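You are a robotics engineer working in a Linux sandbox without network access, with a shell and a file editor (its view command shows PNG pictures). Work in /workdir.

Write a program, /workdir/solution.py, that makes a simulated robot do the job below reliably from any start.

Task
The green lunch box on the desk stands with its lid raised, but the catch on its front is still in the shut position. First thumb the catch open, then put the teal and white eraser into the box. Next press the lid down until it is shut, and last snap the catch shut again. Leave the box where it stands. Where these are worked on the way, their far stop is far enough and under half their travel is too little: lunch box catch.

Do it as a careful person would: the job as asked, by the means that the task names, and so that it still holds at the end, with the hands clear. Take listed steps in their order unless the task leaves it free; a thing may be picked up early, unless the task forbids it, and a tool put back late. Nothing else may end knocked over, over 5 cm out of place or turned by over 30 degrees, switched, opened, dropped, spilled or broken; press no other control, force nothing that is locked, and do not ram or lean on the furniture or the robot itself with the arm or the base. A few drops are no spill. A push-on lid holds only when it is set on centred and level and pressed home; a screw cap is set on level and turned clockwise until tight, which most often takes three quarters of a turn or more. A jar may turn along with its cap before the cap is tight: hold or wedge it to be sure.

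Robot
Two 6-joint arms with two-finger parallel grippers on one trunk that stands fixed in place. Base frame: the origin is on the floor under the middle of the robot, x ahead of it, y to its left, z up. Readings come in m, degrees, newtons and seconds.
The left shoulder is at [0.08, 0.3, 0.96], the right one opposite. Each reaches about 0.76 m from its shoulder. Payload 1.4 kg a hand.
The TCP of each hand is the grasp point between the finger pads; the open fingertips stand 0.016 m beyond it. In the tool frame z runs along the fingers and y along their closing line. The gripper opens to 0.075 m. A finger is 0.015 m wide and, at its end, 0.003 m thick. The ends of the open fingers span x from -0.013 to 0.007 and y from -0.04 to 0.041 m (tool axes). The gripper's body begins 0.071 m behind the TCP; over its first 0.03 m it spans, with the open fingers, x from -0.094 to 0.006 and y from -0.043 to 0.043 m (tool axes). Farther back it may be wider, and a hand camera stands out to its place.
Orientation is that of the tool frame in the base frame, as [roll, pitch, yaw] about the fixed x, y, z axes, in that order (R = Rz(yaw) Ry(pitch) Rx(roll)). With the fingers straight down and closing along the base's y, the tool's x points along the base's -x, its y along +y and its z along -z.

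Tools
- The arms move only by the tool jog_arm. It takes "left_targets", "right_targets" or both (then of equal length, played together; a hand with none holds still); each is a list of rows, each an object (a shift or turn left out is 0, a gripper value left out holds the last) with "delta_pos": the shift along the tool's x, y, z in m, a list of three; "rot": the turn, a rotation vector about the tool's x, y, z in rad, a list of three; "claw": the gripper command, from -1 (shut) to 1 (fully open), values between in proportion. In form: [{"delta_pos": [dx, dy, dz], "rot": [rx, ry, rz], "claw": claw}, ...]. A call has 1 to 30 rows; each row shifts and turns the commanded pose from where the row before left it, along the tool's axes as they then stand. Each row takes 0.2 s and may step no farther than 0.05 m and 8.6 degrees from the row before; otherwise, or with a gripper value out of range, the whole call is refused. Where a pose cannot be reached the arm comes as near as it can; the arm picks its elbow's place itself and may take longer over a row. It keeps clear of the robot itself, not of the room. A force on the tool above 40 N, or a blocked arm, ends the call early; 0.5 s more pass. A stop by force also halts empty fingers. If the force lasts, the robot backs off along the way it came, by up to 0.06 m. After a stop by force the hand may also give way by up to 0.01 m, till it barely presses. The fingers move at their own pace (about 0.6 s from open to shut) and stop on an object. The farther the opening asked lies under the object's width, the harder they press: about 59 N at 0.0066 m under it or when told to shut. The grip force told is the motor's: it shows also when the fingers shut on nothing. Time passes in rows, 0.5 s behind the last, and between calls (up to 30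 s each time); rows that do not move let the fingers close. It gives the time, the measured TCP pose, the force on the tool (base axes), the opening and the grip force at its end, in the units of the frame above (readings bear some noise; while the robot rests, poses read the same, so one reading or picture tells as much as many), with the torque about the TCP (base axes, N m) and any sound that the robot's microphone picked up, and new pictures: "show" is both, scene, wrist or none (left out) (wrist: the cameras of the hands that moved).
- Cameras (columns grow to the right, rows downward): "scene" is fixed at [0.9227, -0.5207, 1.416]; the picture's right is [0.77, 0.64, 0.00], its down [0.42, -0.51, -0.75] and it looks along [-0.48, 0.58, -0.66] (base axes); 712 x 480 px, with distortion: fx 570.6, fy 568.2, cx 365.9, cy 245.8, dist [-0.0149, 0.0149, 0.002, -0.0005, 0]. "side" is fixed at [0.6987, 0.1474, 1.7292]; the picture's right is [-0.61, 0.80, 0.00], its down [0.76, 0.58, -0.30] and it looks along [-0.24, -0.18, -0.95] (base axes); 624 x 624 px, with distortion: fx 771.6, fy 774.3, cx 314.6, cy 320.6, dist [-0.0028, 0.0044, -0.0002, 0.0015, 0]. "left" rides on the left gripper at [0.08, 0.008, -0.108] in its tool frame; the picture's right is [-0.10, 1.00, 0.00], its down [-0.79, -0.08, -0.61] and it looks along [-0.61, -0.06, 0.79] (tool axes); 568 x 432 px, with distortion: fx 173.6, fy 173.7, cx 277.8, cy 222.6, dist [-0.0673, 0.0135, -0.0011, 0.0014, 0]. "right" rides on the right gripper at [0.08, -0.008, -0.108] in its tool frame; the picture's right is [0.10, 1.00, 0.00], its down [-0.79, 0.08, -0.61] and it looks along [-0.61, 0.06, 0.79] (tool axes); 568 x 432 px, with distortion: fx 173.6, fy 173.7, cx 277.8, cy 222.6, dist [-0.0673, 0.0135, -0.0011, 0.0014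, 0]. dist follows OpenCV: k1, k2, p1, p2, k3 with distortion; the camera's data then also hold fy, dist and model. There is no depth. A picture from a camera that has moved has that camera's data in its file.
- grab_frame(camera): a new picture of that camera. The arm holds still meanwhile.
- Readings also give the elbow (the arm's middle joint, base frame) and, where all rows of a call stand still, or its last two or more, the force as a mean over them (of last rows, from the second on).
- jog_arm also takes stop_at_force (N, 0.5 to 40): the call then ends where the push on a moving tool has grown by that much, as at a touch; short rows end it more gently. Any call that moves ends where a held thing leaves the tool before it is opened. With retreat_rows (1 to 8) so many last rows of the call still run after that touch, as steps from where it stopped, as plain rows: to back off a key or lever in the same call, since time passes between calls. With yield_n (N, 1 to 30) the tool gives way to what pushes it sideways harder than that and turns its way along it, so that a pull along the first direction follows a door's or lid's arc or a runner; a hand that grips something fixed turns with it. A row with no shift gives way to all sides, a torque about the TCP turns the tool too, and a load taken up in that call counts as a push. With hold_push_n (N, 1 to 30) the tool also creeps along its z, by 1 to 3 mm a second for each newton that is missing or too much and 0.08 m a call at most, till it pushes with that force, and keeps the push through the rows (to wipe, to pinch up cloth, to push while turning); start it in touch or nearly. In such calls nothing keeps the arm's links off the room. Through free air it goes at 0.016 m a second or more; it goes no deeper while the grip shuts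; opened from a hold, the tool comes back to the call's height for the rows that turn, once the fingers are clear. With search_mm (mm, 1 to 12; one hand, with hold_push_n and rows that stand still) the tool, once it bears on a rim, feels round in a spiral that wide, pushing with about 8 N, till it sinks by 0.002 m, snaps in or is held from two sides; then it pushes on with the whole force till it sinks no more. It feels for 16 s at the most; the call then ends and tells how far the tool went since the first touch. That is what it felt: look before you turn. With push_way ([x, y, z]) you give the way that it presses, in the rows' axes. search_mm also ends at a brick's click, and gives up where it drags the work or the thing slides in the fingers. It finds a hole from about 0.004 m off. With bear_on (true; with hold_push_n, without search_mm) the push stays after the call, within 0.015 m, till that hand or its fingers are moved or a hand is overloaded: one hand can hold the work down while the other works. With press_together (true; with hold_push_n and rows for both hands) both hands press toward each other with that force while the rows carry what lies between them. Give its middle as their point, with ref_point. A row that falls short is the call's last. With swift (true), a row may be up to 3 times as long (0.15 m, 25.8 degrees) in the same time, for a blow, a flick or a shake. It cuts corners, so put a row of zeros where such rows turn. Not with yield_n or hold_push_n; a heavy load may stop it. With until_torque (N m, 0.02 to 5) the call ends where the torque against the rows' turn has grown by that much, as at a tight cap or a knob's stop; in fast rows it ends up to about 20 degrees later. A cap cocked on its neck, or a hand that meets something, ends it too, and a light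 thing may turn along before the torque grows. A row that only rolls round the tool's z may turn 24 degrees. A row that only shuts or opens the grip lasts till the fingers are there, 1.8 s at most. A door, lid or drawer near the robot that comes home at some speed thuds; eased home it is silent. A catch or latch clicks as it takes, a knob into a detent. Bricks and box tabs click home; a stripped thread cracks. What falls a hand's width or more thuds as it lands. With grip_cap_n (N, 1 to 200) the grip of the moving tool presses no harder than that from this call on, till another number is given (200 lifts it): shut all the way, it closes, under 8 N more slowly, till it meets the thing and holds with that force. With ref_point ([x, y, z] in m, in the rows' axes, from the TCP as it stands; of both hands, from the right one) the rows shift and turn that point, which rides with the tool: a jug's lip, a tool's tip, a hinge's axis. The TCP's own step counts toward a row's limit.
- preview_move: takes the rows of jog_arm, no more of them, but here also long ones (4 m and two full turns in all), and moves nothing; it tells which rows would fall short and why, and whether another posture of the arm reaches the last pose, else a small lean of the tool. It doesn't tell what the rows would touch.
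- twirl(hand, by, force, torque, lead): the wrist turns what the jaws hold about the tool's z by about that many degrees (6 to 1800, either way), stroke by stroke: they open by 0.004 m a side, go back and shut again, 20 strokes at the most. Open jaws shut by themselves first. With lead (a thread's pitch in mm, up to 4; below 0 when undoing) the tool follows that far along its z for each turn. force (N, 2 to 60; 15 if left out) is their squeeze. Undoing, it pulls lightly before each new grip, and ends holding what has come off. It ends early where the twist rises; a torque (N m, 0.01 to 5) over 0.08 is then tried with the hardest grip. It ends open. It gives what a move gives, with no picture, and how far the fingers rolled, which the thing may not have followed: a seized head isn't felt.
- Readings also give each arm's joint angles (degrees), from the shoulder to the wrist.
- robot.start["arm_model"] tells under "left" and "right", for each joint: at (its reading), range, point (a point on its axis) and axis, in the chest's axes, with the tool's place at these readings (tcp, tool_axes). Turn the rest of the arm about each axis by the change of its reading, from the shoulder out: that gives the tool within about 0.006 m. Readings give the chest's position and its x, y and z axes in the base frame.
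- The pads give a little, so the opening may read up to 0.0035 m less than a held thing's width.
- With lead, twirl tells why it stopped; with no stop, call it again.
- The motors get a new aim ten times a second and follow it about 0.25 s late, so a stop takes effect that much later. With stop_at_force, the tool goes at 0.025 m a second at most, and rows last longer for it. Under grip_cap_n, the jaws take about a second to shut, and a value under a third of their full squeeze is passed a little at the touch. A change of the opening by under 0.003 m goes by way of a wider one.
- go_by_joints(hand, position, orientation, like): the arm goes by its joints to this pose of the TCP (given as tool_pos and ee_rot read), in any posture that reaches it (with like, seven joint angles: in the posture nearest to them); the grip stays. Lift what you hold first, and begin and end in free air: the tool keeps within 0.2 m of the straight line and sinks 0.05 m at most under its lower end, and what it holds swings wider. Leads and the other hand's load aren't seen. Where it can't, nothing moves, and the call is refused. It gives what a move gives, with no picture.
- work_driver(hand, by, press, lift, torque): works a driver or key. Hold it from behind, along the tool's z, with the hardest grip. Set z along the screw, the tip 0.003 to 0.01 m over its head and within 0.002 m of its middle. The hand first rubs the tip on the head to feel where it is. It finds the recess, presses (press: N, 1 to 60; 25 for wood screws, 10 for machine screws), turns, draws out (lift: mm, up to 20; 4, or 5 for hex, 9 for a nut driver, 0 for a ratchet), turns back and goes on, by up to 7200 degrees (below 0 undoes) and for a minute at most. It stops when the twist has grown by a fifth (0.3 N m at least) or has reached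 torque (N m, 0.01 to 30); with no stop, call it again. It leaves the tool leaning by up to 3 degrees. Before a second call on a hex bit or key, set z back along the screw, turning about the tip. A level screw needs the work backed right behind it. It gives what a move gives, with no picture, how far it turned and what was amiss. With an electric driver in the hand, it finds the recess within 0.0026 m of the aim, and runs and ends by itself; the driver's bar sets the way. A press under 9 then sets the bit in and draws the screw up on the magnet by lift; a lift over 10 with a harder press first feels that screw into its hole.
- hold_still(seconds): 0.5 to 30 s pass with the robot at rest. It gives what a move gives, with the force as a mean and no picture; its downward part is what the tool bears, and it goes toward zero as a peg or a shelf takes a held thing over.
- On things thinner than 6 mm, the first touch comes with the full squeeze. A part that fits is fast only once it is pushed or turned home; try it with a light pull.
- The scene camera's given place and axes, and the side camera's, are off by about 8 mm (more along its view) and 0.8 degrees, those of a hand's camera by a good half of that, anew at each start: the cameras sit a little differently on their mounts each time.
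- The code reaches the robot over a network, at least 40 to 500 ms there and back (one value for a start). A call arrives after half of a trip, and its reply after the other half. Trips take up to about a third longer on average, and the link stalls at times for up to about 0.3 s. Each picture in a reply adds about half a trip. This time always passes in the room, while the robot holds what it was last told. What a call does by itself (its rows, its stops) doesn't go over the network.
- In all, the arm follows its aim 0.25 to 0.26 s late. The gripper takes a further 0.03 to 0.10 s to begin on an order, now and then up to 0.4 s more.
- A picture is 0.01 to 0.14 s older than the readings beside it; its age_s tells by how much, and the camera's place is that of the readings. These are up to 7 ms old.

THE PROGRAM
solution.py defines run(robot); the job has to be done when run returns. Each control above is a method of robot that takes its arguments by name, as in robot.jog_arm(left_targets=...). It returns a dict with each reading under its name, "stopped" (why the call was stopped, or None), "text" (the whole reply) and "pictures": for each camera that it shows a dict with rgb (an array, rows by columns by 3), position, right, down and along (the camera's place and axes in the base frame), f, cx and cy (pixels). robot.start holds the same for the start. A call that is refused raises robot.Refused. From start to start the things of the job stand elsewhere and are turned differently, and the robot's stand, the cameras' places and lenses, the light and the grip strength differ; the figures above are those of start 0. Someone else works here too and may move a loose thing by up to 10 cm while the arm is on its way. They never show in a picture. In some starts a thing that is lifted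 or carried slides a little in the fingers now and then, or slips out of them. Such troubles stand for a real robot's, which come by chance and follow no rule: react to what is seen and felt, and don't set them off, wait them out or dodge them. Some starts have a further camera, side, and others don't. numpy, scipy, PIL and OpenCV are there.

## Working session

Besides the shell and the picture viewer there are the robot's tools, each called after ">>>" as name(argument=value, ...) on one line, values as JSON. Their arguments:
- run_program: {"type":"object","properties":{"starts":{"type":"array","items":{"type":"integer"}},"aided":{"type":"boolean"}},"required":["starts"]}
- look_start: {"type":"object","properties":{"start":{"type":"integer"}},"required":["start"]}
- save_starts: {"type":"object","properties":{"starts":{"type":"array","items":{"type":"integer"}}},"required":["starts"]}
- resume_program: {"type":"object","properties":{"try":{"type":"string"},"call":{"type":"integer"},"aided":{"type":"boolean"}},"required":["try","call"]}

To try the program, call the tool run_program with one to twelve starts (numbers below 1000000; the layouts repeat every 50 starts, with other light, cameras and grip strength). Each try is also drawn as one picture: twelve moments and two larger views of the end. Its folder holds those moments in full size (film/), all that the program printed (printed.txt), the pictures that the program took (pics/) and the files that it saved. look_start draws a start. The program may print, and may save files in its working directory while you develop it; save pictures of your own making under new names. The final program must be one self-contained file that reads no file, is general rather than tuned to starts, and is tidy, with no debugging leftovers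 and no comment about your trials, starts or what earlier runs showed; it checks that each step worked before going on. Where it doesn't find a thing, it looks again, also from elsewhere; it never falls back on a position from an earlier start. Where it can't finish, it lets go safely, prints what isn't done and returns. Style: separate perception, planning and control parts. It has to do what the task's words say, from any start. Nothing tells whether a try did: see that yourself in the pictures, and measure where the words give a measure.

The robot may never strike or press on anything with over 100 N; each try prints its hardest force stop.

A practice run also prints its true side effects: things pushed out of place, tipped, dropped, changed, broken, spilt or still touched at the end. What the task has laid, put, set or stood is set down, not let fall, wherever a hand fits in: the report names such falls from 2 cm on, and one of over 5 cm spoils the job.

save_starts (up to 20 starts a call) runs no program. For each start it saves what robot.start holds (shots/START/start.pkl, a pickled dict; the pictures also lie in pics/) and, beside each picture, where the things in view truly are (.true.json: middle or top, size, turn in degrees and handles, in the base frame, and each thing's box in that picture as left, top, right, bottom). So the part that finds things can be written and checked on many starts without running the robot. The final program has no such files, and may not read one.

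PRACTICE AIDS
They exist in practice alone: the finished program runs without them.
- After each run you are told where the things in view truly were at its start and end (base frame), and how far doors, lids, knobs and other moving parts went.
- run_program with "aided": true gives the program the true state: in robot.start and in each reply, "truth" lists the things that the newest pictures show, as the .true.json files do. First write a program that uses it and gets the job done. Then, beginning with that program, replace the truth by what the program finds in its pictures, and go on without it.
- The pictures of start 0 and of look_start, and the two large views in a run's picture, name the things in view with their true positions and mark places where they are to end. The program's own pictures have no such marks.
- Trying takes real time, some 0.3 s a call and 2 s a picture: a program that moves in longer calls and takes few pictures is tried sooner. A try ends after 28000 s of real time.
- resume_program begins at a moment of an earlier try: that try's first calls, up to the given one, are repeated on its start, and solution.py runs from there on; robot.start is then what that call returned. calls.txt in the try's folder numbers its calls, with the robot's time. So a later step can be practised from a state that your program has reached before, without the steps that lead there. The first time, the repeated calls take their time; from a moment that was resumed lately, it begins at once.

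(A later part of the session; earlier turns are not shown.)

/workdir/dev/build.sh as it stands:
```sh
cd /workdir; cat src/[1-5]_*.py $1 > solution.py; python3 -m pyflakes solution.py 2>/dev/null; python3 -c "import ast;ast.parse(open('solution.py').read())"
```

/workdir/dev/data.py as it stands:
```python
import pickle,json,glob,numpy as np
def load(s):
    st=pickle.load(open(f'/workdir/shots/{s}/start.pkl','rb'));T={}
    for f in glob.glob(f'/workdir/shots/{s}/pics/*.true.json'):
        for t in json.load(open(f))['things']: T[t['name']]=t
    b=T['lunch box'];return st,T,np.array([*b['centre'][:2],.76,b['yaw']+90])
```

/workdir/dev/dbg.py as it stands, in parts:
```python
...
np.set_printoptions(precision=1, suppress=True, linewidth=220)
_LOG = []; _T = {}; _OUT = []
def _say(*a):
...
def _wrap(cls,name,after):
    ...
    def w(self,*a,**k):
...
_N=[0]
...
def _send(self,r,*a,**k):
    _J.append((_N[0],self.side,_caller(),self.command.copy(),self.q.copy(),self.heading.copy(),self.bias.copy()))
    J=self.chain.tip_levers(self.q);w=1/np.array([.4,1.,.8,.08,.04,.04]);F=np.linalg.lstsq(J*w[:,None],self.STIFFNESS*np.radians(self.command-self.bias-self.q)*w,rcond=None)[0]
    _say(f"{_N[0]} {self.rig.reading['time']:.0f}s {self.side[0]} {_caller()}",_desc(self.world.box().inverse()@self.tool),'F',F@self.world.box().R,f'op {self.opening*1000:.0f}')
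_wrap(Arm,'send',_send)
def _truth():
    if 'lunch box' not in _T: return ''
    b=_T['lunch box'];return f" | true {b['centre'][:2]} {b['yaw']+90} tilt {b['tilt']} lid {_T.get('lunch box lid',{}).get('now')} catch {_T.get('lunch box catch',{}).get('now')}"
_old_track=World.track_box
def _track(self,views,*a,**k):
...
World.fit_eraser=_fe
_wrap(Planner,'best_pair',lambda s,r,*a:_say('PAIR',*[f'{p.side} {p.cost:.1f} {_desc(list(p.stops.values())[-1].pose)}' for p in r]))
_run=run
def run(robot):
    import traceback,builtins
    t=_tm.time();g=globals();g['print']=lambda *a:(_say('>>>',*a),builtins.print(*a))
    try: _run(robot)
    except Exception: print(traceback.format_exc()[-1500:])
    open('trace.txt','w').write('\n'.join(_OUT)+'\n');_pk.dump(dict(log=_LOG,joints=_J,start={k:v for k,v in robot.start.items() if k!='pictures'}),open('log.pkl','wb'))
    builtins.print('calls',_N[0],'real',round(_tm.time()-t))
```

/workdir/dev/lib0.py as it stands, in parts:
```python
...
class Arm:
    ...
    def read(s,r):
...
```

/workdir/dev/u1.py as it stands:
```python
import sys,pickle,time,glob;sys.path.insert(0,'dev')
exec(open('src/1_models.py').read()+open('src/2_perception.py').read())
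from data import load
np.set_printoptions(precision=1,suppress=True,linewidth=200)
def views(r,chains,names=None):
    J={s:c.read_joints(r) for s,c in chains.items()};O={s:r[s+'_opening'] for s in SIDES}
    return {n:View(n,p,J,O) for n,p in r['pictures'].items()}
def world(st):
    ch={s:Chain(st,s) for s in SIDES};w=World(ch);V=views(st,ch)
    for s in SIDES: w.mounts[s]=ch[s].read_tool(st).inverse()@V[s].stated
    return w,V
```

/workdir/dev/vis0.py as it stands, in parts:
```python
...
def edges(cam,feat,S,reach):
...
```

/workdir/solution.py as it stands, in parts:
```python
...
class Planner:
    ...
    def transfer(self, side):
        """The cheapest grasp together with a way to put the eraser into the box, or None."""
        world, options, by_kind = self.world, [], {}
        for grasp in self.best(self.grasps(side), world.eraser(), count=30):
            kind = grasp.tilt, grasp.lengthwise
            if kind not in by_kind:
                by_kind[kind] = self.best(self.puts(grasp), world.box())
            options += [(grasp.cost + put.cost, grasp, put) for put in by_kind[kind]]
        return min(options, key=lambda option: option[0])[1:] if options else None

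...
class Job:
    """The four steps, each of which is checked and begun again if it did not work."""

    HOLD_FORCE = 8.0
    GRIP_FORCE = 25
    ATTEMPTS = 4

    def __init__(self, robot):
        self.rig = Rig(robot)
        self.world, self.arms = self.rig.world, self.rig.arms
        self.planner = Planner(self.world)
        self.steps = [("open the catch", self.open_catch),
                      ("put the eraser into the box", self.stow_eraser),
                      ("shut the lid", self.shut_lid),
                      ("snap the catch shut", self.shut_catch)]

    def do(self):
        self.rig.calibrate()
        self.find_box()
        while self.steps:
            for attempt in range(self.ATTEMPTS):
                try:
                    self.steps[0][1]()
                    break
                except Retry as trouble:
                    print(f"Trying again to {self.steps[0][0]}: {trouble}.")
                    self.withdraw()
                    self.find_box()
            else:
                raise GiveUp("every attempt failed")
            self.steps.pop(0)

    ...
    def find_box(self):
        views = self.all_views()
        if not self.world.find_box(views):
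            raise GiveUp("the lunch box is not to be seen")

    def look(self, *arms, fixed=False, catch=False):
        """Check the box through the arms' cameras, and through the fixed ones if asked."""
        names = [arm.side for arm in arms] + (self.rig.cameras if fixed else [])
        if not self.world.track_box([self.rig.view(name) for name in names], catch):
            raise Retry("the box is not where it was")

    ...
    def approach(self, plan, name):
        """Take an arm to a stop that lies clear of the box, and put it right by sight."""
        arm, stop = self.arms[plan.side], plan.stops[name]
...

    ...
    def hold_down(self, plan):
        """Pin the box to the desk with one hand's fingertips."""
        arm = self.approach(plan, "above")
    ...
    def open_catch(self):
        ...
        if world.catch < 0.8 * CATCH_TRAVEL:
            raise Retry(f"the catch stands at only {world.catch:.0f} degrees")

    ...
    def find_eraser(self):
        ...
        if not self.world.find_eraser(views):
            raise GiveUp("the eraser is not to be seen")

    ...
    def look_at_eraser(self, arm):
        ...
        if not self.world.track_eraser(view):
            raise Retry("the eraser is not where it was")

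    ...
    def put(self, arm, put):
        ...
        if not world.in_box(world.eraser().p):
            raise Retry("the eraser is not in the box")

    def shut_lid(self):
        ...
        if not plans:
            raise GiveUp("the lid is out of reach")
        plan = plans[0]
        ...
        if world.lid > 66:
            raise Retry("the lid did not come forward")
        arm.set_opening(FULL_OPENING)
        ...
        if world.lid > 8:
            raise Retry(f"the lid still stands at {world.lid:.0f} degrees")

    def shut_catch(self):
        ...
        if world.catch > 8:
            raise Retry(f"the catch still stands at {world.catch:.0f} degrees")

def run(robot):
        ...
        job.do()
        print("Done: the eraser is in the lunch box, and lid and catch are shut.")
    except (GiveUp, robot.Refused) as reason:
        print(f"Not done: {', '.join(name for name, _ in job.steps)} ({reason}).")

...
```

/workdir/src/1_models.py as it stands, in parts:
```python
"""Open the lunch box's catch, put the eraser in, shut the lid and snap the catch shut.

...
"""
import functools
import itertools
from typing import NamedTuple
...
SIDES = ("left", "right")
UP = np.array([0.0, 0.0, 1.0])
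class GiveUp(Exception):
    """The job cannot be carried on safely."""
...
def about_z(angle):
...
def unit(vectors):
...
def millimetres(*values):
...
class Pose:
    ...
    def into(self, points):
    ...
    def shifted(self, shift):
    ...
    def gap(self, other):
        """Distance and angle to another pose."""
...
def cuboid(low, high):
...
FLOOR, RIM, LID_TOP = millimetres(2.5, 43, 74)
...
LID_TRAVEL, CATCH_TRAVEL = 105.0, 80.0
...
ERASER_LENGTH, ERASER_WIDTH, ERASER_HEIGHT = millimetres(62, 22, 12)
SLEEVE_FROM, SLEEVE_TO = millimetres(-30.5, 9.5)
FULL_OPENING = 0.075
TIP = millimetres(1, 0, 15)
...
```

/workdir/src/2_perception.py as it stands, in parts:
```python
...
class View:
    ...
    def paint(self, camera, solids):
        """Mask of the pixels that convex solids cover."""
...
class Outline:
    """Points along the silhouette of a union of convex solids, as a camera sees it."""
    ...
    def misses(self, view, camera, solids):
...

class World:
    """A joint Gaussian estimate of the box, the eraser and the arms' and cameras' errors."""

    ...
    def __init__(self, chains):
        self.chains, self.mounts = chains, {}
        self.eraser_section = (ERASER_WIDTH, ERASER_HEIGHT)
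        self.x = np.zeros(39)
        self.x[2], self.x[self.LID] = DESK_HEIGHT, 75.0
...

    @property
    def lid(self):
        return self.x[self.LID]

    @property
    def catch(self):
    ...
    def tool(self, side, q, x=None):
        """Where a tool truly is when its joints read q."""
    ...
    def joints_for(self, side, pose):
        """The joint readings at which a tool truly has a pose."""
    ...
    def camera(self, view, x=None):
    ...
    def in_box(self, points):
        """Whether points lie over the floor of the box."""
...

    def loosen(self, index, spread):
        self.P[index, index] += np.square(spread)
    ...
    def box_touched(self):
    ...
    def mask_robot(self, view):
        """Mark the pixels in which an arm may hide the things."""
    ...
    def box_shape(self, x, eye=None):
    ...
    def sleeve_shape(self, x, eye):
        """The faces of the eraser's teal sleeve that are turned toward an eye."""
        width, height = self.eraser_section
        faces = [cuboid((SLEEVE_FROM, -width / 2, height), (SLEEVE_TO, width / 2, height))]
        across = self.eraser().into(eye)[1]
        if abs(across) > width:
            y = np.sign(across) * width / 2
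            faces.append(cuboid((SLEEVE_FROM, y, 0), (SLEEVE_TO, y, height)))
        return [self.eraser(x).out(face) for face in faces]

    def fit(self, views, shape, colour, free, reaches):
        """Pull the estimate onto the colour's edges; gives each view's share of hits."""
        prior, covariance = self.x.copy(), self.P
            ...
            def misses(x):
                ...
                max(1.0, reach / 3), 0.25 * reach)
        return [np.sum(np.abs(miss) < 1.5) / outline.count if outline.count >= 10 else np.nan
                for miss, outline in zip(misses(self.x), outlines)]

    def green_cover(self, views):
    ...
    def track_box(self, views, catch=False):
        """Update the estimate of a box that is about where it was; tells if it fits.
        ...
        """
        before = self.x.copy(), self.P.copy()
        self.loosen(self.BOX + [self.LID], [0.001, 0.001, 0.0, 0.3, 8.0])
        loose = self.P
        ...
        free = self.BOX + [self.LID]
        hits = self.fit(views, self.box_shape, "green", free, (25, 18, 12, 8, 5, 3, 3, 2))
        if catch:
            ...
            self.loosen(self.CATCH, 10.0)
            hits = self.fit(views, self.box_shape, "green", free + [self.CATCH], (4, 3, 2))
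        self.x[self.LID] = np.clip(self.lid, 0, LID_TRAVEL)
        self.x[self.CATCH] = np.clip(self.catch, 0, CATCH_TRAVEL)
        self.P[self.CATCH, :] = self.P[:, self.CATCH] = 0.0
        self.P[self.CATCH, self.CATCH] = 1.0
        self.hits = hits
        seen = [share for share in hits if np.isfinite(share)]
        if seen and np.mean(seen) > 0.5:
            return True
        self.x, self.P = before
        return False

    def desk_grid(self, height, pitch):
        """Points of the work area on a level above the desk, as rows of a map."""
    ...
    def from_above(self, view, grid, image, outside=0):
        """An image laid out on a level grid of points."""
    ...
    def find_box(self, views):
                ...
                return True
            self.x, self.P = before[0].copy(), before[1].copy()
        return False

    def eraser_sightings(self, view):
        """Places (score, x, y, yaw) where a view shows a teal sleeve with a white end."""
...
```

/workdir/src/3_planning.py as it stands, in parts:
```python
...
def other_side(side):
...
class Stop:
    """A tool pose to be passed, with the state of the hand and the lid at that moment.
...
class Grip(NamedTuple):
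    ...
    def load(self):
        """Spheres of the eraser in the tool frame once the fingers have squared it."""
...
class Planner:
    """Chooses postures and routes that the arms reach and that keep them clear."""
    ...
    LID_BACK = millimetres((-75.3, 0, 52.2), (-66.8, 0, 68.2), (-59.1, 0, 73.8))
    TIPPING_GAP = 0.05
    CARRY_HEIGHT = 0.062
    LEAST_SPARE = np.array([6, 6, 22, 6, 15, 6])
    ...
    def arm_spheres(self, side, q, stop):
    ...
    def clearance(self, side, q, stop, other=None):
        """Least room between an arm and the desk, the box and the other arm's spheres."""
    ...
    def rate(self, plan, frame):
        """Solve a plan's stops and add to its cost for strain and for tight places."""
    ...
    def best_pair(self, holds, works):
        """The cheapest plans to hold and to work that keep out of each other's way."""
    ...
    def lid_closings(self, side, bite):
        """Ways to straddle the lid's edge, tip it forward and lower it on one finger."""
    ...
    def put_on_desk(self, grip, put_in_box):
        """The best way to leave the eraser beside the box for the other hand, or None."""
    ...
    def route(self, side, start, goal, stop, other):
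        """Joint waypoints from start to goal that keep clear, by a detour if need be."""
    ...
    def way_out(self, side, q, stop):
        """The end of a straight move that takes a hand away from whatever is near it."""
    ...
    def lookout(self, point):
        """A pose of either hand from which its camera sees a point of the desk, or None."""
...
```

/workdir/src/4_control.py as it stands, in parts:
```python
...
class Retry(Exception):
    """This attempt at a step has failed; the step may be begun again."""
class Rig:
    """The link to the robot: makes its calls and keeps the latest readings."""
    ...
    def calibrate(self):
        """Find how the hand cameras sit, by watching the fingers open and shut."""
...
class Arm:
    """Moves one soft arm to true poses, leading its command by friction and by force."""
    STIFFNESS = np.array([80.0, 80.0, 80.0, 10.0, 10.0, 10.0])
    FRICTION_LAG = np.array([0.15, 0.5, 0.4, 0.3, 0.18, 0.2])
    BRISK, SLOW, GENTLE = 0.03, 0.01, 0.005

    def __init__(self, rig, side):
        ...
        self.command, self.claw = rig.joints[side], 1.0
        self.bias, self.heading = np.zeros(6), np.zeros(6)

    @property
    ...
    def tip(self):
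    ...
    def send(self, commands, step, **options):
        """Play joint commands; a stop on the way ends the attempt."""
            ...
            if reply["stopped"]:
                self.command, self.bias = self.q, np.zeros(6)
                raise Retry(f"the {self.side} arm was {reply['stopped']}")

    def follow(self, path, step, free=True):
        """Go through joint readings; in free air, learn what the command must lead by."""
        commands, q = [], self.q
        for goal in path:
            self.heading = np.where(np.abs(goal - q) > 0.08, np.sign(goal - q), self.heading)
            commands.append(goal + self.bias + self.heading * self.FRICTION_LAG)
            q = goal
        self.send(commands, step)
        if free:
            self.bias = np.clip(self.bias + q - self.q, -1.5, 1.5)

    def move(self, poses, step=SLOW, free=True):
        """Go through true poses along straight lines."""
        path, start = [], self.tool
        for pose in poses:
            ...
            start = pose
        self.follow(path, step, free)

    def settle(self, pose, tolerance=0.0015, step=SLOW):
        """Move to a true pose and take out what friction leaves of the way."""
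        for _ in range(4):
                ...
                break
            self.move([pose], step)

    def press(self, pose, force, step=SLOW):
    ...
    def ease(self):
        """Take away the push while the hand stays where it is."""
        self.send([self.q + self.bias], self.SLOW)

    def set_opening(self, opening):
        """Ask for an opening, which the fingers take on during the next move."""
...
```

View /workdir/dev/m1.png

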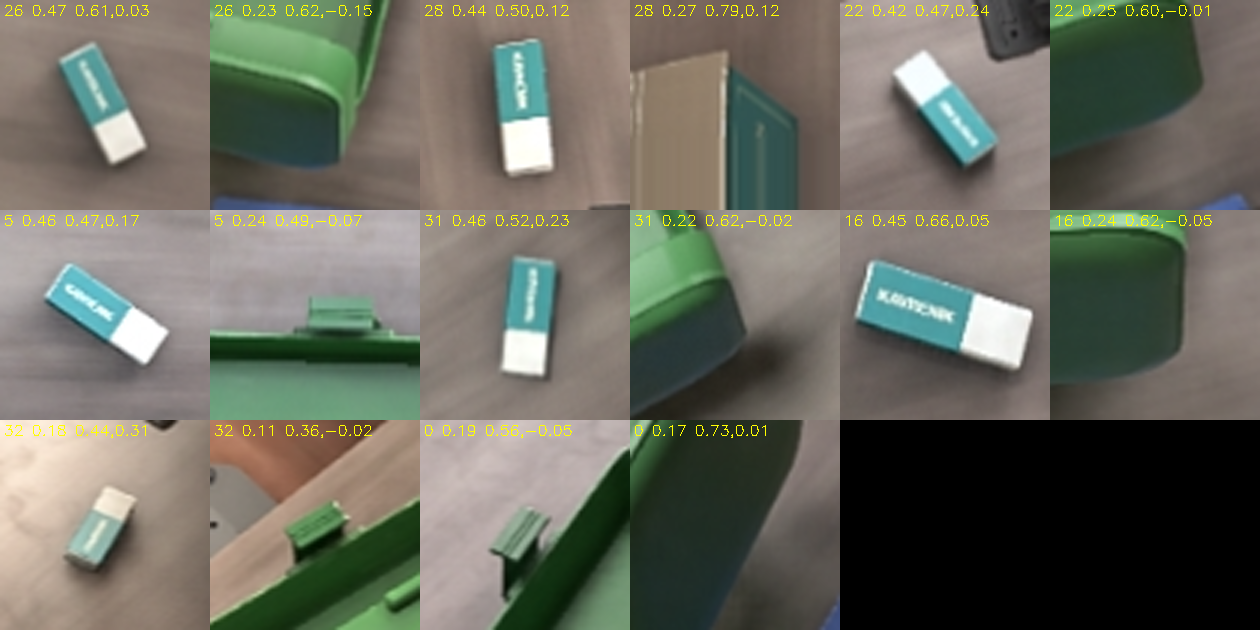

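```bash
cd /workdir && cp -r src /tmp/src_backup_ctx3 && python3 - <<'E'
import re
p='src/2_perception.py';s=open(p).read()
def rep(a,b):
    global s
    assert s.count(a)==1,(s.count(a),a)
    s=s.replace(a,b)
rep('''        self.eraser_section = (ERASER_WIDTH, ERASER_HEIGHT)
''','')
rep('''    @property
    def eraser_yaw(self):
        return self.x[8]

''','')
rep('''        width, height = self.eraser_section
        faces = [cuboid((SLEEVE_FROM, -width / 2, height), (SLEEVE_TO, width / 2, height))]
        across = self.eraser().into(eye)[1]
        if abs(across) > width:
            y = np.sign(across) * width / 2
            faces.append(cuboid((SLEEVE_FROM, y, 0), (SLEEVE_TO, y, height)))
''','''        half, top = ERASER_WIDTH / 2, ERASER_HEIGHT
        faces = [cuboid((SLEEVE_FROM, -half, top), (SLEEVE_TO, half, top))]
        across = self.eraser().into(eye)[1]
        if abs(across) > ERASER_WIDTH:
            y = np.sign(across) * half
            faces.append(cuboid((SLEEVE_FROM, y, 0), (SLEEVE_TO, y, top)))
''')
rep('''        """Pull the estimate onto the colour's edges; gives each view's share of hits."""''',
'''        """Pull the estimate onto the colour's edges; tells if the outlines then fit."""''')
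rep('''        return [np.sum(np.abs(miss) < 1.5) / outline.count if outline.count >= 10 else np.nan
                for miss, outline in zip(misses(self.x), outlines)]
''','''        hits = np.array([np.sum(np.abs(miss) < 1.5) for miss in misses(self.x)])
        counts = np.array([outline.count for outline in outlines])
        close = np.array([view.name in SIDES for view in views]) & (counts >= 60)
        return (counts.sum() >= 10 and hits.sum() > 0.45 * counts.sum()
                and np.all(hits[close] > 0.35 * counts[close]))
''')
rep('''        before = self.x.copy(), self.P.copy()
        self.loosen(self.BOX + [self.LID], [0.001''','''        before = self.saved()
        self.loosen(self.BOX + [self.LID], [0.001''')
rep('hits = self.fit(views, self.box_shape, "green", free, (25','fits = self.fit(views, self.box_shape, "green", free, (25')
rep('hits = self.fit(views, self.box_shape, "green", free + [self.CATCH]','fits = self.fit(views, self.box_shape, "green", free + [self.CATCH]')
rep('''        self.hits = hits
        seen = [share for share in hits if np.isfinite(share)]
        if seen and np.mean(seen) > 0.5:
            return True
        self.x, self.P = before
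        return False
''','''        if not fits:
            self.restore(before)
        return fits
''')
rep('''        before = self.x.copy(), self.P.copy()
        grid, votes''','''        before = self.saved()
        grid, votes''')
rep('''            self.x, self.P = before[0].copy(), before[1].copy()
''','''            self.restore(before)
''')
rep('''    def loosen(self, index, spread):''','''    def saved(self):
        return self.x.copy(), self.P.copy()

    def restore(self, saved):
        self.x, self.P = saved[0].copy(), saved[1].copy()

    def forget(self, index, spread):
        self.P[index, :] = self.P[:, index] = 0.0
        self.loosen(index, spread)

    def loosen(self, index, spread):''')
rep('''        self.P[self.CATCH, :] = self.P[:, self.CATCH] = 0.0
        self.P[self.CATCH, self.CATCH] = 1.0
''','''        self.forget(self.CATCH, 1.0)
''')
i=s.index('    def eraser_sightings')
s=s[:i]+'''    def open_to_view(self, view, grid):
        """Which points of a low grid neither the robot nor the box hides from a view."""
        self.mask_robot(view)
        camera, (body, *upper) = self.camera(view), self.box_shape(self.x)
        mouth = body[body[:, 2] > self.desk + RIM - 0.001]

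        def covered(solids):
            return self.from_above(view, grid, view.paint(camera, solids)) > 0.5

        hidden = covered(upper) | np.where(self.in_box(grid), ~covered([mouth]), covered([body]))
        hidden = cv2.dilate(np.uint8(hidden), np.ones((5, 5), np.uint8)) > 0
        return (self.from_above(view, grid, view.free) > 0.5) & ~hidden

    def eraser_sightings(self, view):
        """The places where a view shows a teal sleeve with a white end."""
        pitch = 0.002
        grid = self.desk_grid(0.8 * ERASER_HEIGHT, pitch)
        teal, light = np.clip(view.tints["teal"][1], -0.15, 0.35), np.log(view.rgb.min(2) + 20.0)
        teal, light = (self.from_above(view, grid, image, np.median(image))
                       for image in (teal, light))
        _, patches, stats, _ = cv2.connectedComponentsWithStats(np.uint8(teal > 0.18))
        too_large = (patches > 0) & (stats[patches, cv2.CC_STAT_AREA] * pitch ** 2 > 0.003)
        free = self.open_to_view(view, grid)
        teal[too_large | ~free] = 0

        def mean(image, region):
            return cv2.filter2D(image, -1, (region / region.sum()).astype(np.float32))

        span = pitch * np.arange(-24, 25)
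        patch = np.dstack(np.meshgrid(span, span, indexing="ij"))
        best, best_yaw = np.zeros(free.shape), np.zeros(free.shape)
        for yaw in range(0, 360, 15):
            along, across = np.moveaxis(patch @ about_z(yaw)[:2, :2], -1, 0)
            beyond = np.maximum(np.abs(along) - ERASER_LENGTH / 2,
                                np.abs(across) - ERASER_WIDTH / 2)
            sleeve = (beyond < 0) & (along < SLEEVE_TO)
            end = (beyond < -0.002) & (along > SLEEVE_TO + 0.002)
            around = (beyond > 0.004) & (beyond < 0.014)
            colour = mean(teal, sleeve) - np.maximum(mean(teal, around), mean(teal, end))
            white = mean(light, end) - 0.5 * (mean(light, sleeve) + mean(light, around))
            score = free * np.maximum(colour, 0) * np.clip(0.3 + 2 * white, 0, 1.5)
            best_yaw[score > best] = yaw
            best = np.maximum(best, score)
        sightings = []
        while best.max() > 0.1 and len(sightings) < 3:
            cell = np.unravel_index(best.argmax(), best.shape)
            sightings.append(Sighting(best[cell], grid[cell], best_yaw[cell], view))
            best[np.linalg.norm(grid - grid[cell], axis=2) < 0.05] = 0
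        return sightings

    def track_eraser(self, view, place):
        """Look for the eraser close to a place; tells if it is there."""
        return self.adopt(sightings_near(self.eraser_sightings(view), place))

    def find_eraser(self, views):
        """Search the whole work area for the eraser; tells if it was found."""
        sightings = [sighting for view in views for sighting in self.eraser_sightings(view)]
        groups = [sightings_near(sightings, sighting.place) for sighting in sightings]
        group = max(groups, key=support, default=[])
        return support(group) > 0.3 and self.adopt(group)

    def adopt(self, sightings):
        """Take the eraser's place from sightings that are plain or fit the sleeve's edges."""
        before, sightings = self.saved(), sorted(sightings, key=lambda seen: -seen.score)

        def place(sighting):
            self.x[self.ERASER] = *sighting.place[:2], sighting.yaw
            self.forget(self.ERASER, [0.01, 0.01, 15.0])

        for sighting in sightings:
            place(sighting)
            if self.fit([sighting.view], self.sleeve_shape, "teal", self.ERASER, (8, 5, 4, 3, 2)):
                return True
            self.restore(before)
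        plain = support(sightings) > 0.25
        if plain:
            place(sightings[0])
        return plain
'''
rep('''class World:
''','''class Sighting(NamedTuple):
    """A place where a view shows something like the eraser."""

    score: float
    place: np.ndarray
    yaw: float
    view: View


def sightings_near(sightings, place):
    return [seen for seen in sightings if np.linalg.norm((seen.place - place)[:2]) < 0.04]


def support(sightings):
    return sum(seen.score for seen in sightings)


class World:
''')
open(p,'w').write(s)

p='src/4_control.py';s=open(p).read()
rep('''    FRICTION_LAG = np.array([0.15, 0.5, 0.4, 0.3, 0.18, 0.2])
''','''    FRICTION_LAG = np.array([0.18, 0.6, 0.42, 0.3, 0.25, 0.2])
    MOST_BIAS = 0.7
''')
rep('''                self.command, self.bias = self.q, np.zeros(6)
                raise Retry(f"the {self.side} arm was {reply['stopped']}")
''','''                self.command = self.q + self.bias
                raise Retry(f"the {self.side} arm was stopped ({reply['stopped']})")
''')
rep('''    def follow(self, path, step, free=True):
        """Go through joint readings; in free air, learn what the command must lead by."""
        commands, q = [], self.q
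        for goal in path:
            self.heading = np.where(np.abs(goal - q) > 0.08, np.sign(goal - q), self.heading)
            commands.append(goal + self.bias + self.heading * self.FRICTION_LAG)
            q = goal
        self.send(commands, step)
        if free:
            self.bias = np.clip(self.bias + q - self.q, -1.5, 1.5)

    def move(self, poses, step=SLOW, free=True):
        """Go through true poses along straight lines."""
''','''    def follow(self, path, step):
        """Go through joint readings; gives what the joints fall short of the last."""
        commands, q = [], self.q
        for goal in path:
            self.heading = np.where(np.abs(goal - q) > 0.12, np.sign(goal - q), self.heading)
            commands.append(goal + self.bias + self.heading * self.FRICTION_LAG)
            q = goal
        self.send(commands, step)
        return q - self.q

    def learn(self, shortfall):
        """Lead later commands by a shortfall; gives the part that is too large for that."""
        wanted = self.bias + shortfall
        self.bias = np.clip(wanted, -self.MOST_BIAS, self.MOST_BIAS)
        return wanted - self.bias

    def fly(self, path):
        """Go briskly through free air, where a large shortfall means a mistaken command."""
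        mistake = self.learn(self.follow(path, self.BRISK))
        self.command = self.command - mistake

    def move(self, poses, step=SLOW):
        """Go through true poses along straight lines; gives the joints' shortfall."""
''')
rep('''        self.follow(path, step, free)
''','''        return self.follow(path, step)
''')
rep('''        """Move to a true pose and take out what friction leaves of the way."""''','''        """Move to a true pose in free air and take out what friction leaves of the way."""''')
rep('''            self.move([pose], step)
''','''            self.learn(self.move([pose], step))
''')
open(p,'w').write(s)
E
cat > src/5_task.py <<'E'

# --------------------------------------------------------------------------------------
# The job
# --------------------------------------------------------------------------------------

class Job:
    """The four steps, each of which is checked and begun again if it did not work."""

    HOLD_FORCE = 8.0
    GRIP_FORCE = 25
    ATTEMPTS = 6

    def __init__(self, robot):
        self.rig = Rig(robot)
        self.world, self.arms = self.rig.world, self.rig.arms
        self.planner = Planner(self.world)
        self.steps = [("open the catch", self.open_catch),
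                      ("put the eraser into the box", self.stow_eraser),
                      ("press the lid shut", self.shut_lid),
                      ("snap the catch shut", self.shut_catch)]
        self.attempt = 0
        self.grasp = None
        self.lid_pressed_for = None

    def do(self):
        self.rig.calibrate()
        self.find_box()
        while self.steps:
            name, step = self.steps[0]
            for self.attempt in range(self.ATTEMPTS):
                try:
                    if self.attempt:
                        self.withdraw()
                        self.find_box()
                    step()
                    break
                except Retry as trouble:
                    print(f"Could not yet {name}: {trouble}.")
            else:
                raise GiveUp("every attempt failed")
            self.steps.pop(0)

    def abandon(self):
        """Put a held eraser back where it was taken, and take the hands away."""
        self.withdraw()
        if self.carrier:
            arm, eraser = self.carrier, self.world.eraser()
            self.travel(arm, eraser @ self.grasp["above"])
            self.set_down(arm, self.grasp, eraser)
            self.park(arm)

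    # Looking

    def all_views(self):
        return [self.rig.view(name) for name in self.rig.cameras + list(SIDES)]

    def find_box(self):
        """Search for the box, if need be with the hands looking from higher up."""
        for posts in ((), (0.24, 25), (0.32, 12)):
            if posts:
                for arm in self.arms.values():
                    arm.fly([self.planner.rest(arm.side, *posts)])
            if self.world.find_box(self.all_views()):
                return
        raise GiveUp("the lunch box is not to be seen")

    def look(self, *arms, fixed=False, catch=False):
        """Check the box through the arms' cameras, and through the fixed ones if asked."""
        views = [self.rig.view(name)
                 for name in [arm.side for arm in arms] + fixed * self.rig.cameras]
        if not self.world.track_box(views, catch):
            raise Retry("the box is not where it was")
        return views

    def find_eraser(self):
        """Search for the eraser, if need be with a hand going round the box."""
        world = self.world
        if world.find_eraser(self.look(*self.arms.values(), fixed=True)):
            return
        for place in self.planner.SEARCH_PLACES:
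            plan = self.planner.lookout(world.box().out(place))
            if plan:
                arm = self.take_turn(plan.side)
                arm.set_opening(FULL_OPENING)
                self.travel(arm, plan["look"])
                if world.find_eraser(self.look(arm, fixed=True)):
                    return
        raise GiveUp("the eraser is not to be seen")

    def spot_eraser(self, arm, place):
        """Look for the eraser through a hand's camera, at a place first; tells if it is seen."""
        view = self.rig.view(arm.side)
        self.world.track_box([view])
        return self.world.track_eraser(view, place) or self.world.find_eraser([view])

    # Getting about

    @property
    def carrier(self):
        """The arm that has the eraser between its fingers, or None."""
        if self.grasp and self.arms[self.grasp.side].opening > 0.006:
            return self.arms[self.grasp.side]
        return None

    def state_of(self, arm):
        if arm is self.carrier:
            return Stop(opening=arm.opening, load=self.grasp.grip.load())
        return Stop(opening=max(arm.opening, (arm.claw + 1) / 2 * FULL_OPENING))

    def box_axis(self, index):
        return self.world.box().R[:, index]

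    def route_to(self, arm, q):
        other = self.arms[other_side(arm.side)]
        spheres = self.planner.arm_spheres(other.side, other.q, self.state_of(other))
        return self.planner.route(arm.side, arm.q, q, self.state_of(arm), spheres)

    def travel(self, arm, pose):
        arm.fly(self.route_to(arm, self.world.joints_for(arm.side, pose)))

    def park(self, arm):
        rest = self.planner.rest(arm.side)
        if np.abs(rest - arm.q).max() > 5:
            arm.fly(self.route_to(arm, rest))

    def take_turn(self, side):
        """Park the other arm, and give the one that is to work alone."""
        self.park(self.arms[other_side(side)])
        return self.arms[side]

    def approach(self, plan, name):
        """Take an arm to a stop that lies clear of the box, and put it right by sight."""
        arm, stop = self.arms[plan.side], plan.stops[name]
        if arm is not self.carrier and abs(arm.opening - stop.opening) > 0.003:
            arm.grip(stop.opening)
        margin = 0.012 * (UP - self.box_axis(0))
        self.travel(arm, (self.world.box() @ stop.pose).shifted(margin))
        self.look(arm, fixed=True)
        arm.settle(self.world.box() @ stop.pose, 0.003)
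        return arm

    def withdraw(self):
        """Take both hands off the things and to their rests, a pressing one last."""
        self.lid_pressed_for = None
        for arm in sorted(self.arms.values(), key=lambda arm: arm.pressing):
            state = self.state_of(arm)
            low = arm.tip[2] < self.world.desk + 0.05
            if low or self.planner.clearance(arm.side, arm.q, state) < 0.015:
                arm.ease()
                arm.move([self.planner.way_out(arm.side, arm.q, state)])
                self.world.box_touched()
        for arm in sorted(self.arms.values(), key=lambda arm: arm.tip[0]):
            self.park(arm)

    def hold_down(self, plan):
        """Pin the box to the desk with one hand's fingertips."""
        arm = self.approach(plan, "above")
        arm.settle(self.world.box() @ plan["near"], 0.003)
        self.look(arm)
        press = self.world.box() @ plan["press"]
        arm.move([press], Arm.GENTLE)
        arm.press(press, -self.HOLD_FORCE * UP)
        arm.pressing = True
        self.world.box_touched()

    def let_up(self, plan):
        arm = self.arms[plan.side]
        arm.ease()
        arm.move([arm.tool.shifted(0.015 * UP), self.world.box() @ plan["above"]])
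        self.world.box_touched()
        self.park(arm)

    # The catch

    def open_catch(self):
        world = self.world
        hold, work = self.planner.best_pair(self.planner.floor_holds, self.planner.catch_openings)
        self.hold_down(hold)
        arm = self.approach(work, "above")
        arm.settle(world.box() @ work["behind"].shifted(0.012 * UP), 0.003)
        self.look(arm)
        box = world.box()
        arm.settle(box @ work["behind"], step=Arm.GENTLE)
        hook = box @ work["hook"]
        pull = unit(hook.R[:, 0] - 0.5 * self.box_axis(0))
        arm.move([hook], Arm.GENTLE)
        for force in (2.5, 3.5, 4.5, 6.0, 7.5, 9.0):
            arm.press(hook, force * pull, Arm.GENTLE)
            if (hook.out(TIP) - arm.tip) @ self.box_axis(0) > 0.012:
                break
        else:
            raise Retry("the catch does not give")
        arm.move([box @ work["over"], box @ work["flat"]], Arm.GENTLE)
        arm.press(box @ work["flat"], -1.5 * UP, Arm.GENTLE)
        arm.move([box @ work["over"], box @ work["above"]])
        world.box_touched()
        self.look(arm, fixed=True, catch=True)
        self.park(arm)
        self.let_up(hold)
        if world.catch < 0.8 * CATCH_TRAVEL:
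            raise Retry(f"the catch stands at only {world.catch:.0f} degrees")

    def shut_catch(self):
        world = self.world
        hold, work = self.lid_pressed_for or self.press_lid()
        arm = self.approach(work, "before")
        self.look(arm)
        box = world.box()
        arm.settle(box @ work["low"], step=Arm.GENTLE)
        arm.settle(box @ work["under"], 0.0025, Arm.GENTLE)
        self.rig.sounds = ""
        home = box @ work["home"]
        arm.move([box @ work["rising"], box @ work["upright"], home], 0.004)
        for force in (2.0, 3.5, 5.0):
            if "click" not in self.rig.sounds:
                arm.press(home, force * self.box_axis(0), Arm.GENTLE)
        arm.ease()
        arm.move([home.shifted(-0.03 * self.box_axis(0))])
        world.box_touched()
        self.look(*self.arms.values(), fixed=True, catch=True)
        self.park(arm)
        self.let_up(hold)
        if world.catch > (20 if "click" in self.rig.sounds else 6):
            raise Retry(f"the catch still stands at {world.catch:.0f} degrees")
        self.look(*self.arms.values(), fixed=True)
        self.check_lid()

    # The eraser

    def stow_eraser(self):
        """Carry the eraser into the box, by way of the desk if it has to change hands."""
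        world, put_in_box = self.world, functools.cache(self.planner.put_in_box)
        if not self.carrier:
            self.grasp = None
            self.find_eraser()
        for _ in range(3):
            if not self.carrier:
                if world.in_box(world.eraser().p):
                    self.withdraw()
                    return
                self.pick(put_in_box)
            grip = self.grasp.grip
            plan = put_in_box(grip) or self.planner.put_on_desk(grip, put_in_box)
            if not plan:
                raise GiveUp("the hand cannot take the eraser to the box")
            arm = self.approach(plan, "above")
            self.set_down(arm, plan, world.box())
            world.box_touched()
            if not self.spot_eraser(arm, world.box().out(plan["down"].out(TIP))):
                raise Retry("the eraser is not where it was put")
        raise Retry("the eraser is not in the box")

    def pick(self, put_in_box):
        for _ in range(4):
            grasp = self.planner.grasp(put_in_box)
            arm = self.take_turn(grasp.side)
            if self.close_in(arm, grasp):
                break
        else:
            raise Retry("the eraser keeps showing elsewhere")
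        down = self.world.eraser() @ grasp["down"]
        self.lower(arm, down)
        arm.grip(0.0, self.GRIP_FORCE)
        width = ERASER_LENGTH if grasp.grip.lengthwise else ERASER_WIDTH
        if not 0.008 < arm.opening < width + 0.006:
            arm.grip(grasp.stops["down"].opening)
            raise Retry("the fingers did not get the eraser squarely")
        self.grasp = grasp
        arm.settle(down.shifted(self.planner.CARRY_HEIGHT * UP), 0.005)
        self.check_hold()

    def close_in(self, arm, grasp):
        """Bring the open hand just over the eraser; tells if the grasp still suits it."""
        world, planned = self.world, self.world.eraser()

        def suits(leeway):
            before = world.eraser()
            if not self.spot_eraser(arm, before.p):
                raise Retry("the eraser is not where it was")
            return (before.gap(world.eraser())[0] < leeway and planned.gap(world.eraser())[1] < 15
                    and self.planner.rate(grasp, world.eraser()))

        arm.set_opening(grasp.stops["above"].opening)
        self.travel(arm, (planned @ grasp["above"]).shifted(0.015 * UP))
        if not suits(0.035):
            return False
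        arm.settle((world.eraser() @ grasp["down"]).shifted(0.03 * UP), 0.003)
        return suits(0.015)

    def lower(self, arm, pose):
        """Take the fingertips down until they, or what they hold, rest at a pose."""
        arm.settle(pose.shifted(0.02 * UP), 0.002)
        arm.move([pose.shifted(-0.002 * UP)], Arm.GENTLE)

    def set_down(self, arm, plan, frame):
        self.lower(arm, frame @ plan["down"])
        self.check_hold()
        arm.grip(plan.stops["down"].opening)
        self.grasp = None
        arm.settle(frame @ plan["above"], 0.005)

    def check_hold(self):
        if not self.carrier:
            raise Retry("the eraser has slipped out")

    # The lid

    def shut_lid(self):
        self.look(*self.arms.values(), fixed=True)
        if self.world.lid > 12:
            self.lower_lid()
        self.lid_pressed_for = self.press_lid()

    def lower_lid(self):
        """Tip the lid forward with one finger and let it down on the other."""
        world, bite = self.world, 0.004 + 0.002 * self.attempt
        ways = itertools.chain(*(self.planner.lid_closings(side, bite) for side in SIDES))
        plan = next(iter(self.planner.best(ways, world.box())), None)
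        if not plan:
            raise GiveUp("the lid is out of reach")

        def poses(kind):
            return [world.box() @ plan[name] for name in plan.stops if name.startswith(kind)]

        arm = self.approach(plan, "before")
        arm.settle(world.box() @ plan["around"], 0.002)
        self.look(arm)
        arm.move(poses("tip"), Arm.GENTLE)
        world.box_touched()
        self.look(arm, fixed=True)
        if world.lid > 66:
            raise Retry("the lid did not come forward")
        arm.set_opening(FULL_OPENING)
        arm.move(poses("lower")[:-1], 0.007)
        self.look(arm)
        arm.settle(poses("lower")[-1], step=Arm.GENTLE)
        out = world.box() @ plan["out"]
        arm.move([out], 0.003)
        arm.move([out.shifted(0.04 * UP - 0.03 * self.box_axis(0))])
        self.look(arm, fixed=True)
        self.park(arm)
        if world.lid > 12:
            raise Retry(f"the lid still stands at {world.lid:.0f} degrees")

    def press_lid(self):
        """Press the lid home and keep it so; gives the plans to hold it and to shut the catch."""
        hold, work = self.planner.best_pair(self.planner.lid_holds, self.planner.catch_closings)
        self.hold_down(hold)
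        self.look(self.arms[hold.side], fixed=True)
        self.check_lid()
        return hold, work

    def check_lid(self):
        if self.world.lid > 3.5:
            raise Retry(f"the lid still stands at {self.world.lid:.0f} degrees")


def run(robot):
    job = Job(robot)
    try:
        job.do()
    except (GiveUp, robot.Refused) as reason:
        print(f"Not done: {', '.join(name for name, _ in job.steps)} ({reason}).")
        for _ in range(3):
            with contextlib.suppress(Retry, GiveUp, robot.Refused):
                job.abandon()
                break
    else:
        print("Done: the eraser is in the lunch box, and lid and catch are shut.")
E
python3 - <<'E'
def edit(p,pairs):
    s=open(p).read()
    for a,b in pairs:
        assert s.count(a)==1,(p,s.count(a),a)
        s=s.replace(a,b)
    open(p,'w').write(s)
edit('/workdir/src/1_models.py',[('import functools\n','import contextlib\nimport functools\n')])
edit('/workdir/src/3_planning.py',[('''    TIPPING_GAP = 0.05
''','''    SEARCH_PLACES = millimetres((0, 0, 0), (-30, 190, 0), (90, 200, 0), (-30, 330, 0),
                                (-140, 60, 0), (-140, -60, 0), (-30, -190, 0))
    TIPPING_GAP = 0.05
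''')])
edit('/workdir/src/4_control.py',[('''        self.bias, self.heading = np.zeros(6), np.zeros(6)
''','''        self.bias, self.heading, self.pressing = np.zeros(6), np.zeros(6), False
'''),('''        self.send([self.q + self.bias], self.SLOW)
''','''        self.pressing = False
        self.send([self.q + self.bias], self.SLOW)
''')])
E
cat > dev/u11.py <<'E'
exec(open('dev/u1.py').read())
for s in range(int(sys.argv[1]),int(sys.argv[2])):
    st,T,x=load(s);w,V=world(st)
    ok=w.find_box([V[n] for n in('scene','left','right')])
    e=T['eraser'];o=''
    for n in('scene','left','right','side'):
        S=w.eraser_sightings(V[n]);o+=f' |{n[:2]}'
        for a in S:
            d=np.hypot(*(a.place[:2]-e['centre'][:2]))
            o+=f" {a.score*100:.0f}{'*' if d<.04 else 'F'}"
    f=w.find_eraser([V[n] for n in('scene','left','right')])
    print(s,int(ok),o,'=>',int(f),((w.x[6:8]-e['centre'][:2])*1000).round(0),f"{(w.x[8]-e['yaw']+180)%360-180:.0f}",flush=True)
E
(python3 dev/u11.py 0 18 > /tmp/a.txt 2>&1 & python3 dev/u11.py 18 35 > /tmp/b.txt 2>&1; wait; cat /tmp/a.txt /tmp/b.txt)
```

```text
0 1  |sc 20* |le |ri 48* |si 42* 11F => 1 [-2. -0.] 3
1 1  |sc 46* |le 50* |ri 39* |si 47* => 1 [3. 4.] 0
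2 1  |sc 40* 11F |le 51* |ri 38* |si 28* => 1 [-9.  4.] -0
3 1  |sc 48* |le |ri 53* |si 32* 11F => 1 [ 3. -1.] 1
4 1  |sc 43* 11F 11F |le |ri 41* |si 40* 11F => 1 [-5.  8.] -3
5 1  |sc 28* |le 45* 11F |ri 45* 11* |si 46* => 1 [9. 2.] 4
6 1  |sc 38* 10F |le |ri 54* |si 23* => 1 [-11.  -1.] 1
7 1  |sc 47* |le 47* |ri 51* |si 56* => 1 [ 6. -5.] -2
8 1  |sc 55* |le 12* |ri 43* 10F |si 41* 12F => 1 [-1.  0.] -2
9 1  |sc 48* |le |ri 41* |si 43* => 1 [-2.  5.] -6
10 1  |sc 39* |le 48* |ri 44* |si 46* => 1 [1. 1.] 5
11 1  |sc 44* |le |ri 51* |si 44* => 1 [2. 0.] -5
12 1  |sc 40* |le 12* |ri 42* |si 46* => 1 [-1. -2.] -1
13 1  |sc 45* |le |ri 41* |si 45* 12F => 1 [-1.  3.] -16
14 1  |sc 29* |le |ri 47* |si 47* 13F => 1 [-4. -5.] 3
15 1  |sc 42* 10F |le |ri 28* |si 48* 10F => 1 [10.  2.] 1
16 1  |sc 48* |le |ri 43* |si 45* 12F 10F => 1 [  4. -11.] -2
17 1  |sc 53* |le 51* |ri 43* |si 51* 12F 10F => 1 [  5. -14.] 1
18 1  |sc 30* 18F 16F |le 15* |ri 38* |si 45* => 1 [6. 0.] 1
19 1  |sc 53* |le 56* |ri 43* |si 38* => 1 [-5.  2.] -2
20 1  |sc 53* 11F |le |ri 51* |si 50* => 1 [-6. -4.] -1
21 1  |sc 27* |le 47* |ri 40* |si 26* => 1 [-4.  3.] 1
22 1  |sc 44* |le 45* |ri 54* 19F 11F |si 43* 20F 11F => 1 [-10.  -0.] -1
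23 1  |sc 32* |le 30* |ri 48* |si 47* => 1 [2. 1.] 0
24 1  |sc 46* |le 44* |ri 47* 12F |si 26* => 1 [-7.  3.] -1
25 1  |sc 40* |le 36* |ri 54* |si 46* 10F => 1 [12. -1.] -1
26 1  |sc 53* |le 19* |ri 50* |si 47* 13F => 1 [-10.  -2.] 1
27 1  |sc 46* |le |ri 41* |si 49* => 1 [-7. -2.] -1
28 1  |sc 45* 25F |le 46* |ri 44* |si 45* => 1 [ 4. -5.] -1
29 1  |sc 51* |le |ri 52* 10F |si 50* => 1 [-4.  9.] 13
30 1  |sc 49* |le 47* |ri 49* |si 44* => 1 [-2. -2.] 1
31 1  |sc 45* 11F |le 50* |ri 47* |si 46* 19F => 1 [-9.  3.] -1
32 1  |sc 18* |le 50* |ri |si => 1 [-16.  -0.] 3
33 1  |sc 42* 17F 14F |le 53* |ri 46* |si 40* => 1 [-2.  6.] -3
34 1  |sc 39* |le 50* |ri 39* |si 50* 11F => 1 [2. 0.] 1
```

```bash
cd /workdir && python3 - <<'E'
s=open('dev/dbg.py').read()
i=s.index('_old_track=World.track_box');j=s.index('_wrap(Planner')
s=s[:i]+'''_H=[]
_old_misses=Outline.misses
def _misses(self,view,*a):
    r=_old_misses(self,view,*a);_H.append(f"{view.name[:2]}{10*np.sum(np.abs(r)<1.5)/max(self.count,1):.0f}"+('' if self.count>=60 else f'/{self.count}'));del _H[:-8];return r
Outline.misses=_misses
def _keep(kind,self,x,P,views):
    _LOG.append(dict(n=_N[0],kind=kind,x=x,P=P,after=self.x.copy(),mounts={k:(m.p,m.R) for k,m in self.mounts.items()},truth=dict(_T),views=[_pack(v) for v in views]))
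_old_track=World.track_box
def _track(self,views,*a,**k):
    x,P=self.x.copy(),self.P.copy();ok=_old_track(self,views,*a,**k);_keep('box',self,x,P,views)
    jump=[(self.box().into(self.tool(v.name,v.joints[v.name]).out(TIP))-self.box(x).into(self.tool(v.name,v.joints[v.name],x).out(TIP)))*1000 for v in views if v.name in SIDES]
    _say(f"  {_N[0]} BOX[{len(_LOG)-1}]",ok,*_H[-len(views):],*[np.round(j).astype(int) for j in jump],f"{self.x[0]*1000:.0f},{self.x[1]*1000:.0f},{self.x[3]:.0f} L{self.lid:.1f} C{self.catch:.0f}",_truth());return ok
World.track_box=_track
_PK={}
def _pack(v):
    if id(v) not in _PK: _PK[id(v)]=v.rgb,dict(name=v.name,joints=v.joints,openings=v.openings,picture=dict(rgb=v.rgb,position=v.stated.p,right=v.stated.R[:,0],down=v.stated.R[:,1],along=v.stated.R[:,2],f=v.focal[0],fy=v.focal[1],cx=v.centre[0],cy=v.centre[1],dist=v.distortion))
    r=_PK.pop(id(v))[1];return r
_old_adopt=World.adopt
def _adopt(self,S):
    x,P=self.x.copy(),self.P.copy();ok=_old_adopt(self,S);e=_T.get('eraser');_keep('eraser',self,x,P,[s.view for s in S])
    _say(f"  {_N[0]} ERASER[{len(_LOG)-1}]",ok,*[f'{s.view.name[:2]}:{s.score:.2f}' for s in S],*_H[-1:],f"at {self.x[6]*1000:.0f},{self.x[7]*1000:.0f},{self.x[8]:.0f}",e and (e['centre'],e['yaw'],e['tilt']));return ok
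World.adopt=_adopt
if _NOSIDE:
    _wrap(Rig,'__init__',lambda self,r,*a:setattr(self,'cameras',['scene']))
'''+s[j:]
s=s.replace("_LOG = [];","_NOSIDE = True; _LOG = [];")
s=s.replace('''f" | true {b['centre'][:2]} {b['yaw']+90} tilt {b['tilt']} lid {_T.get('lunch box lid',{}).get('now')} catch {_T.get('lunch box catch',{}).get('now')}"''','''f"| {b['centre'][0]*1000:.0f},{b['centre'][1]*1000:.0f},{b['yaw']+90:.0f} tilt {b['tilt']} L{_T.get('lunch box lid',{}).get('now')} C{_T.get('lunch box catch',{}).get('now')}"''')
s=s.replace("'F',F@self.world.box().R","'F',np.round(F@self.world.box().R).astype(int)")
s=s.replace("    builtins.print('calls'","    builtins.print('sounds',[o.split()[1]+o.split()[-1][1:-2] for o in _OUT if 'heard' in o],'calls'")
open('dev/dbg.py','w').write(s)
E
sh dev/build.sh dev/dbg.py; awk 'length>100{print FILENAME": "FNR}' src/*.py
```

```text
(no output)
```

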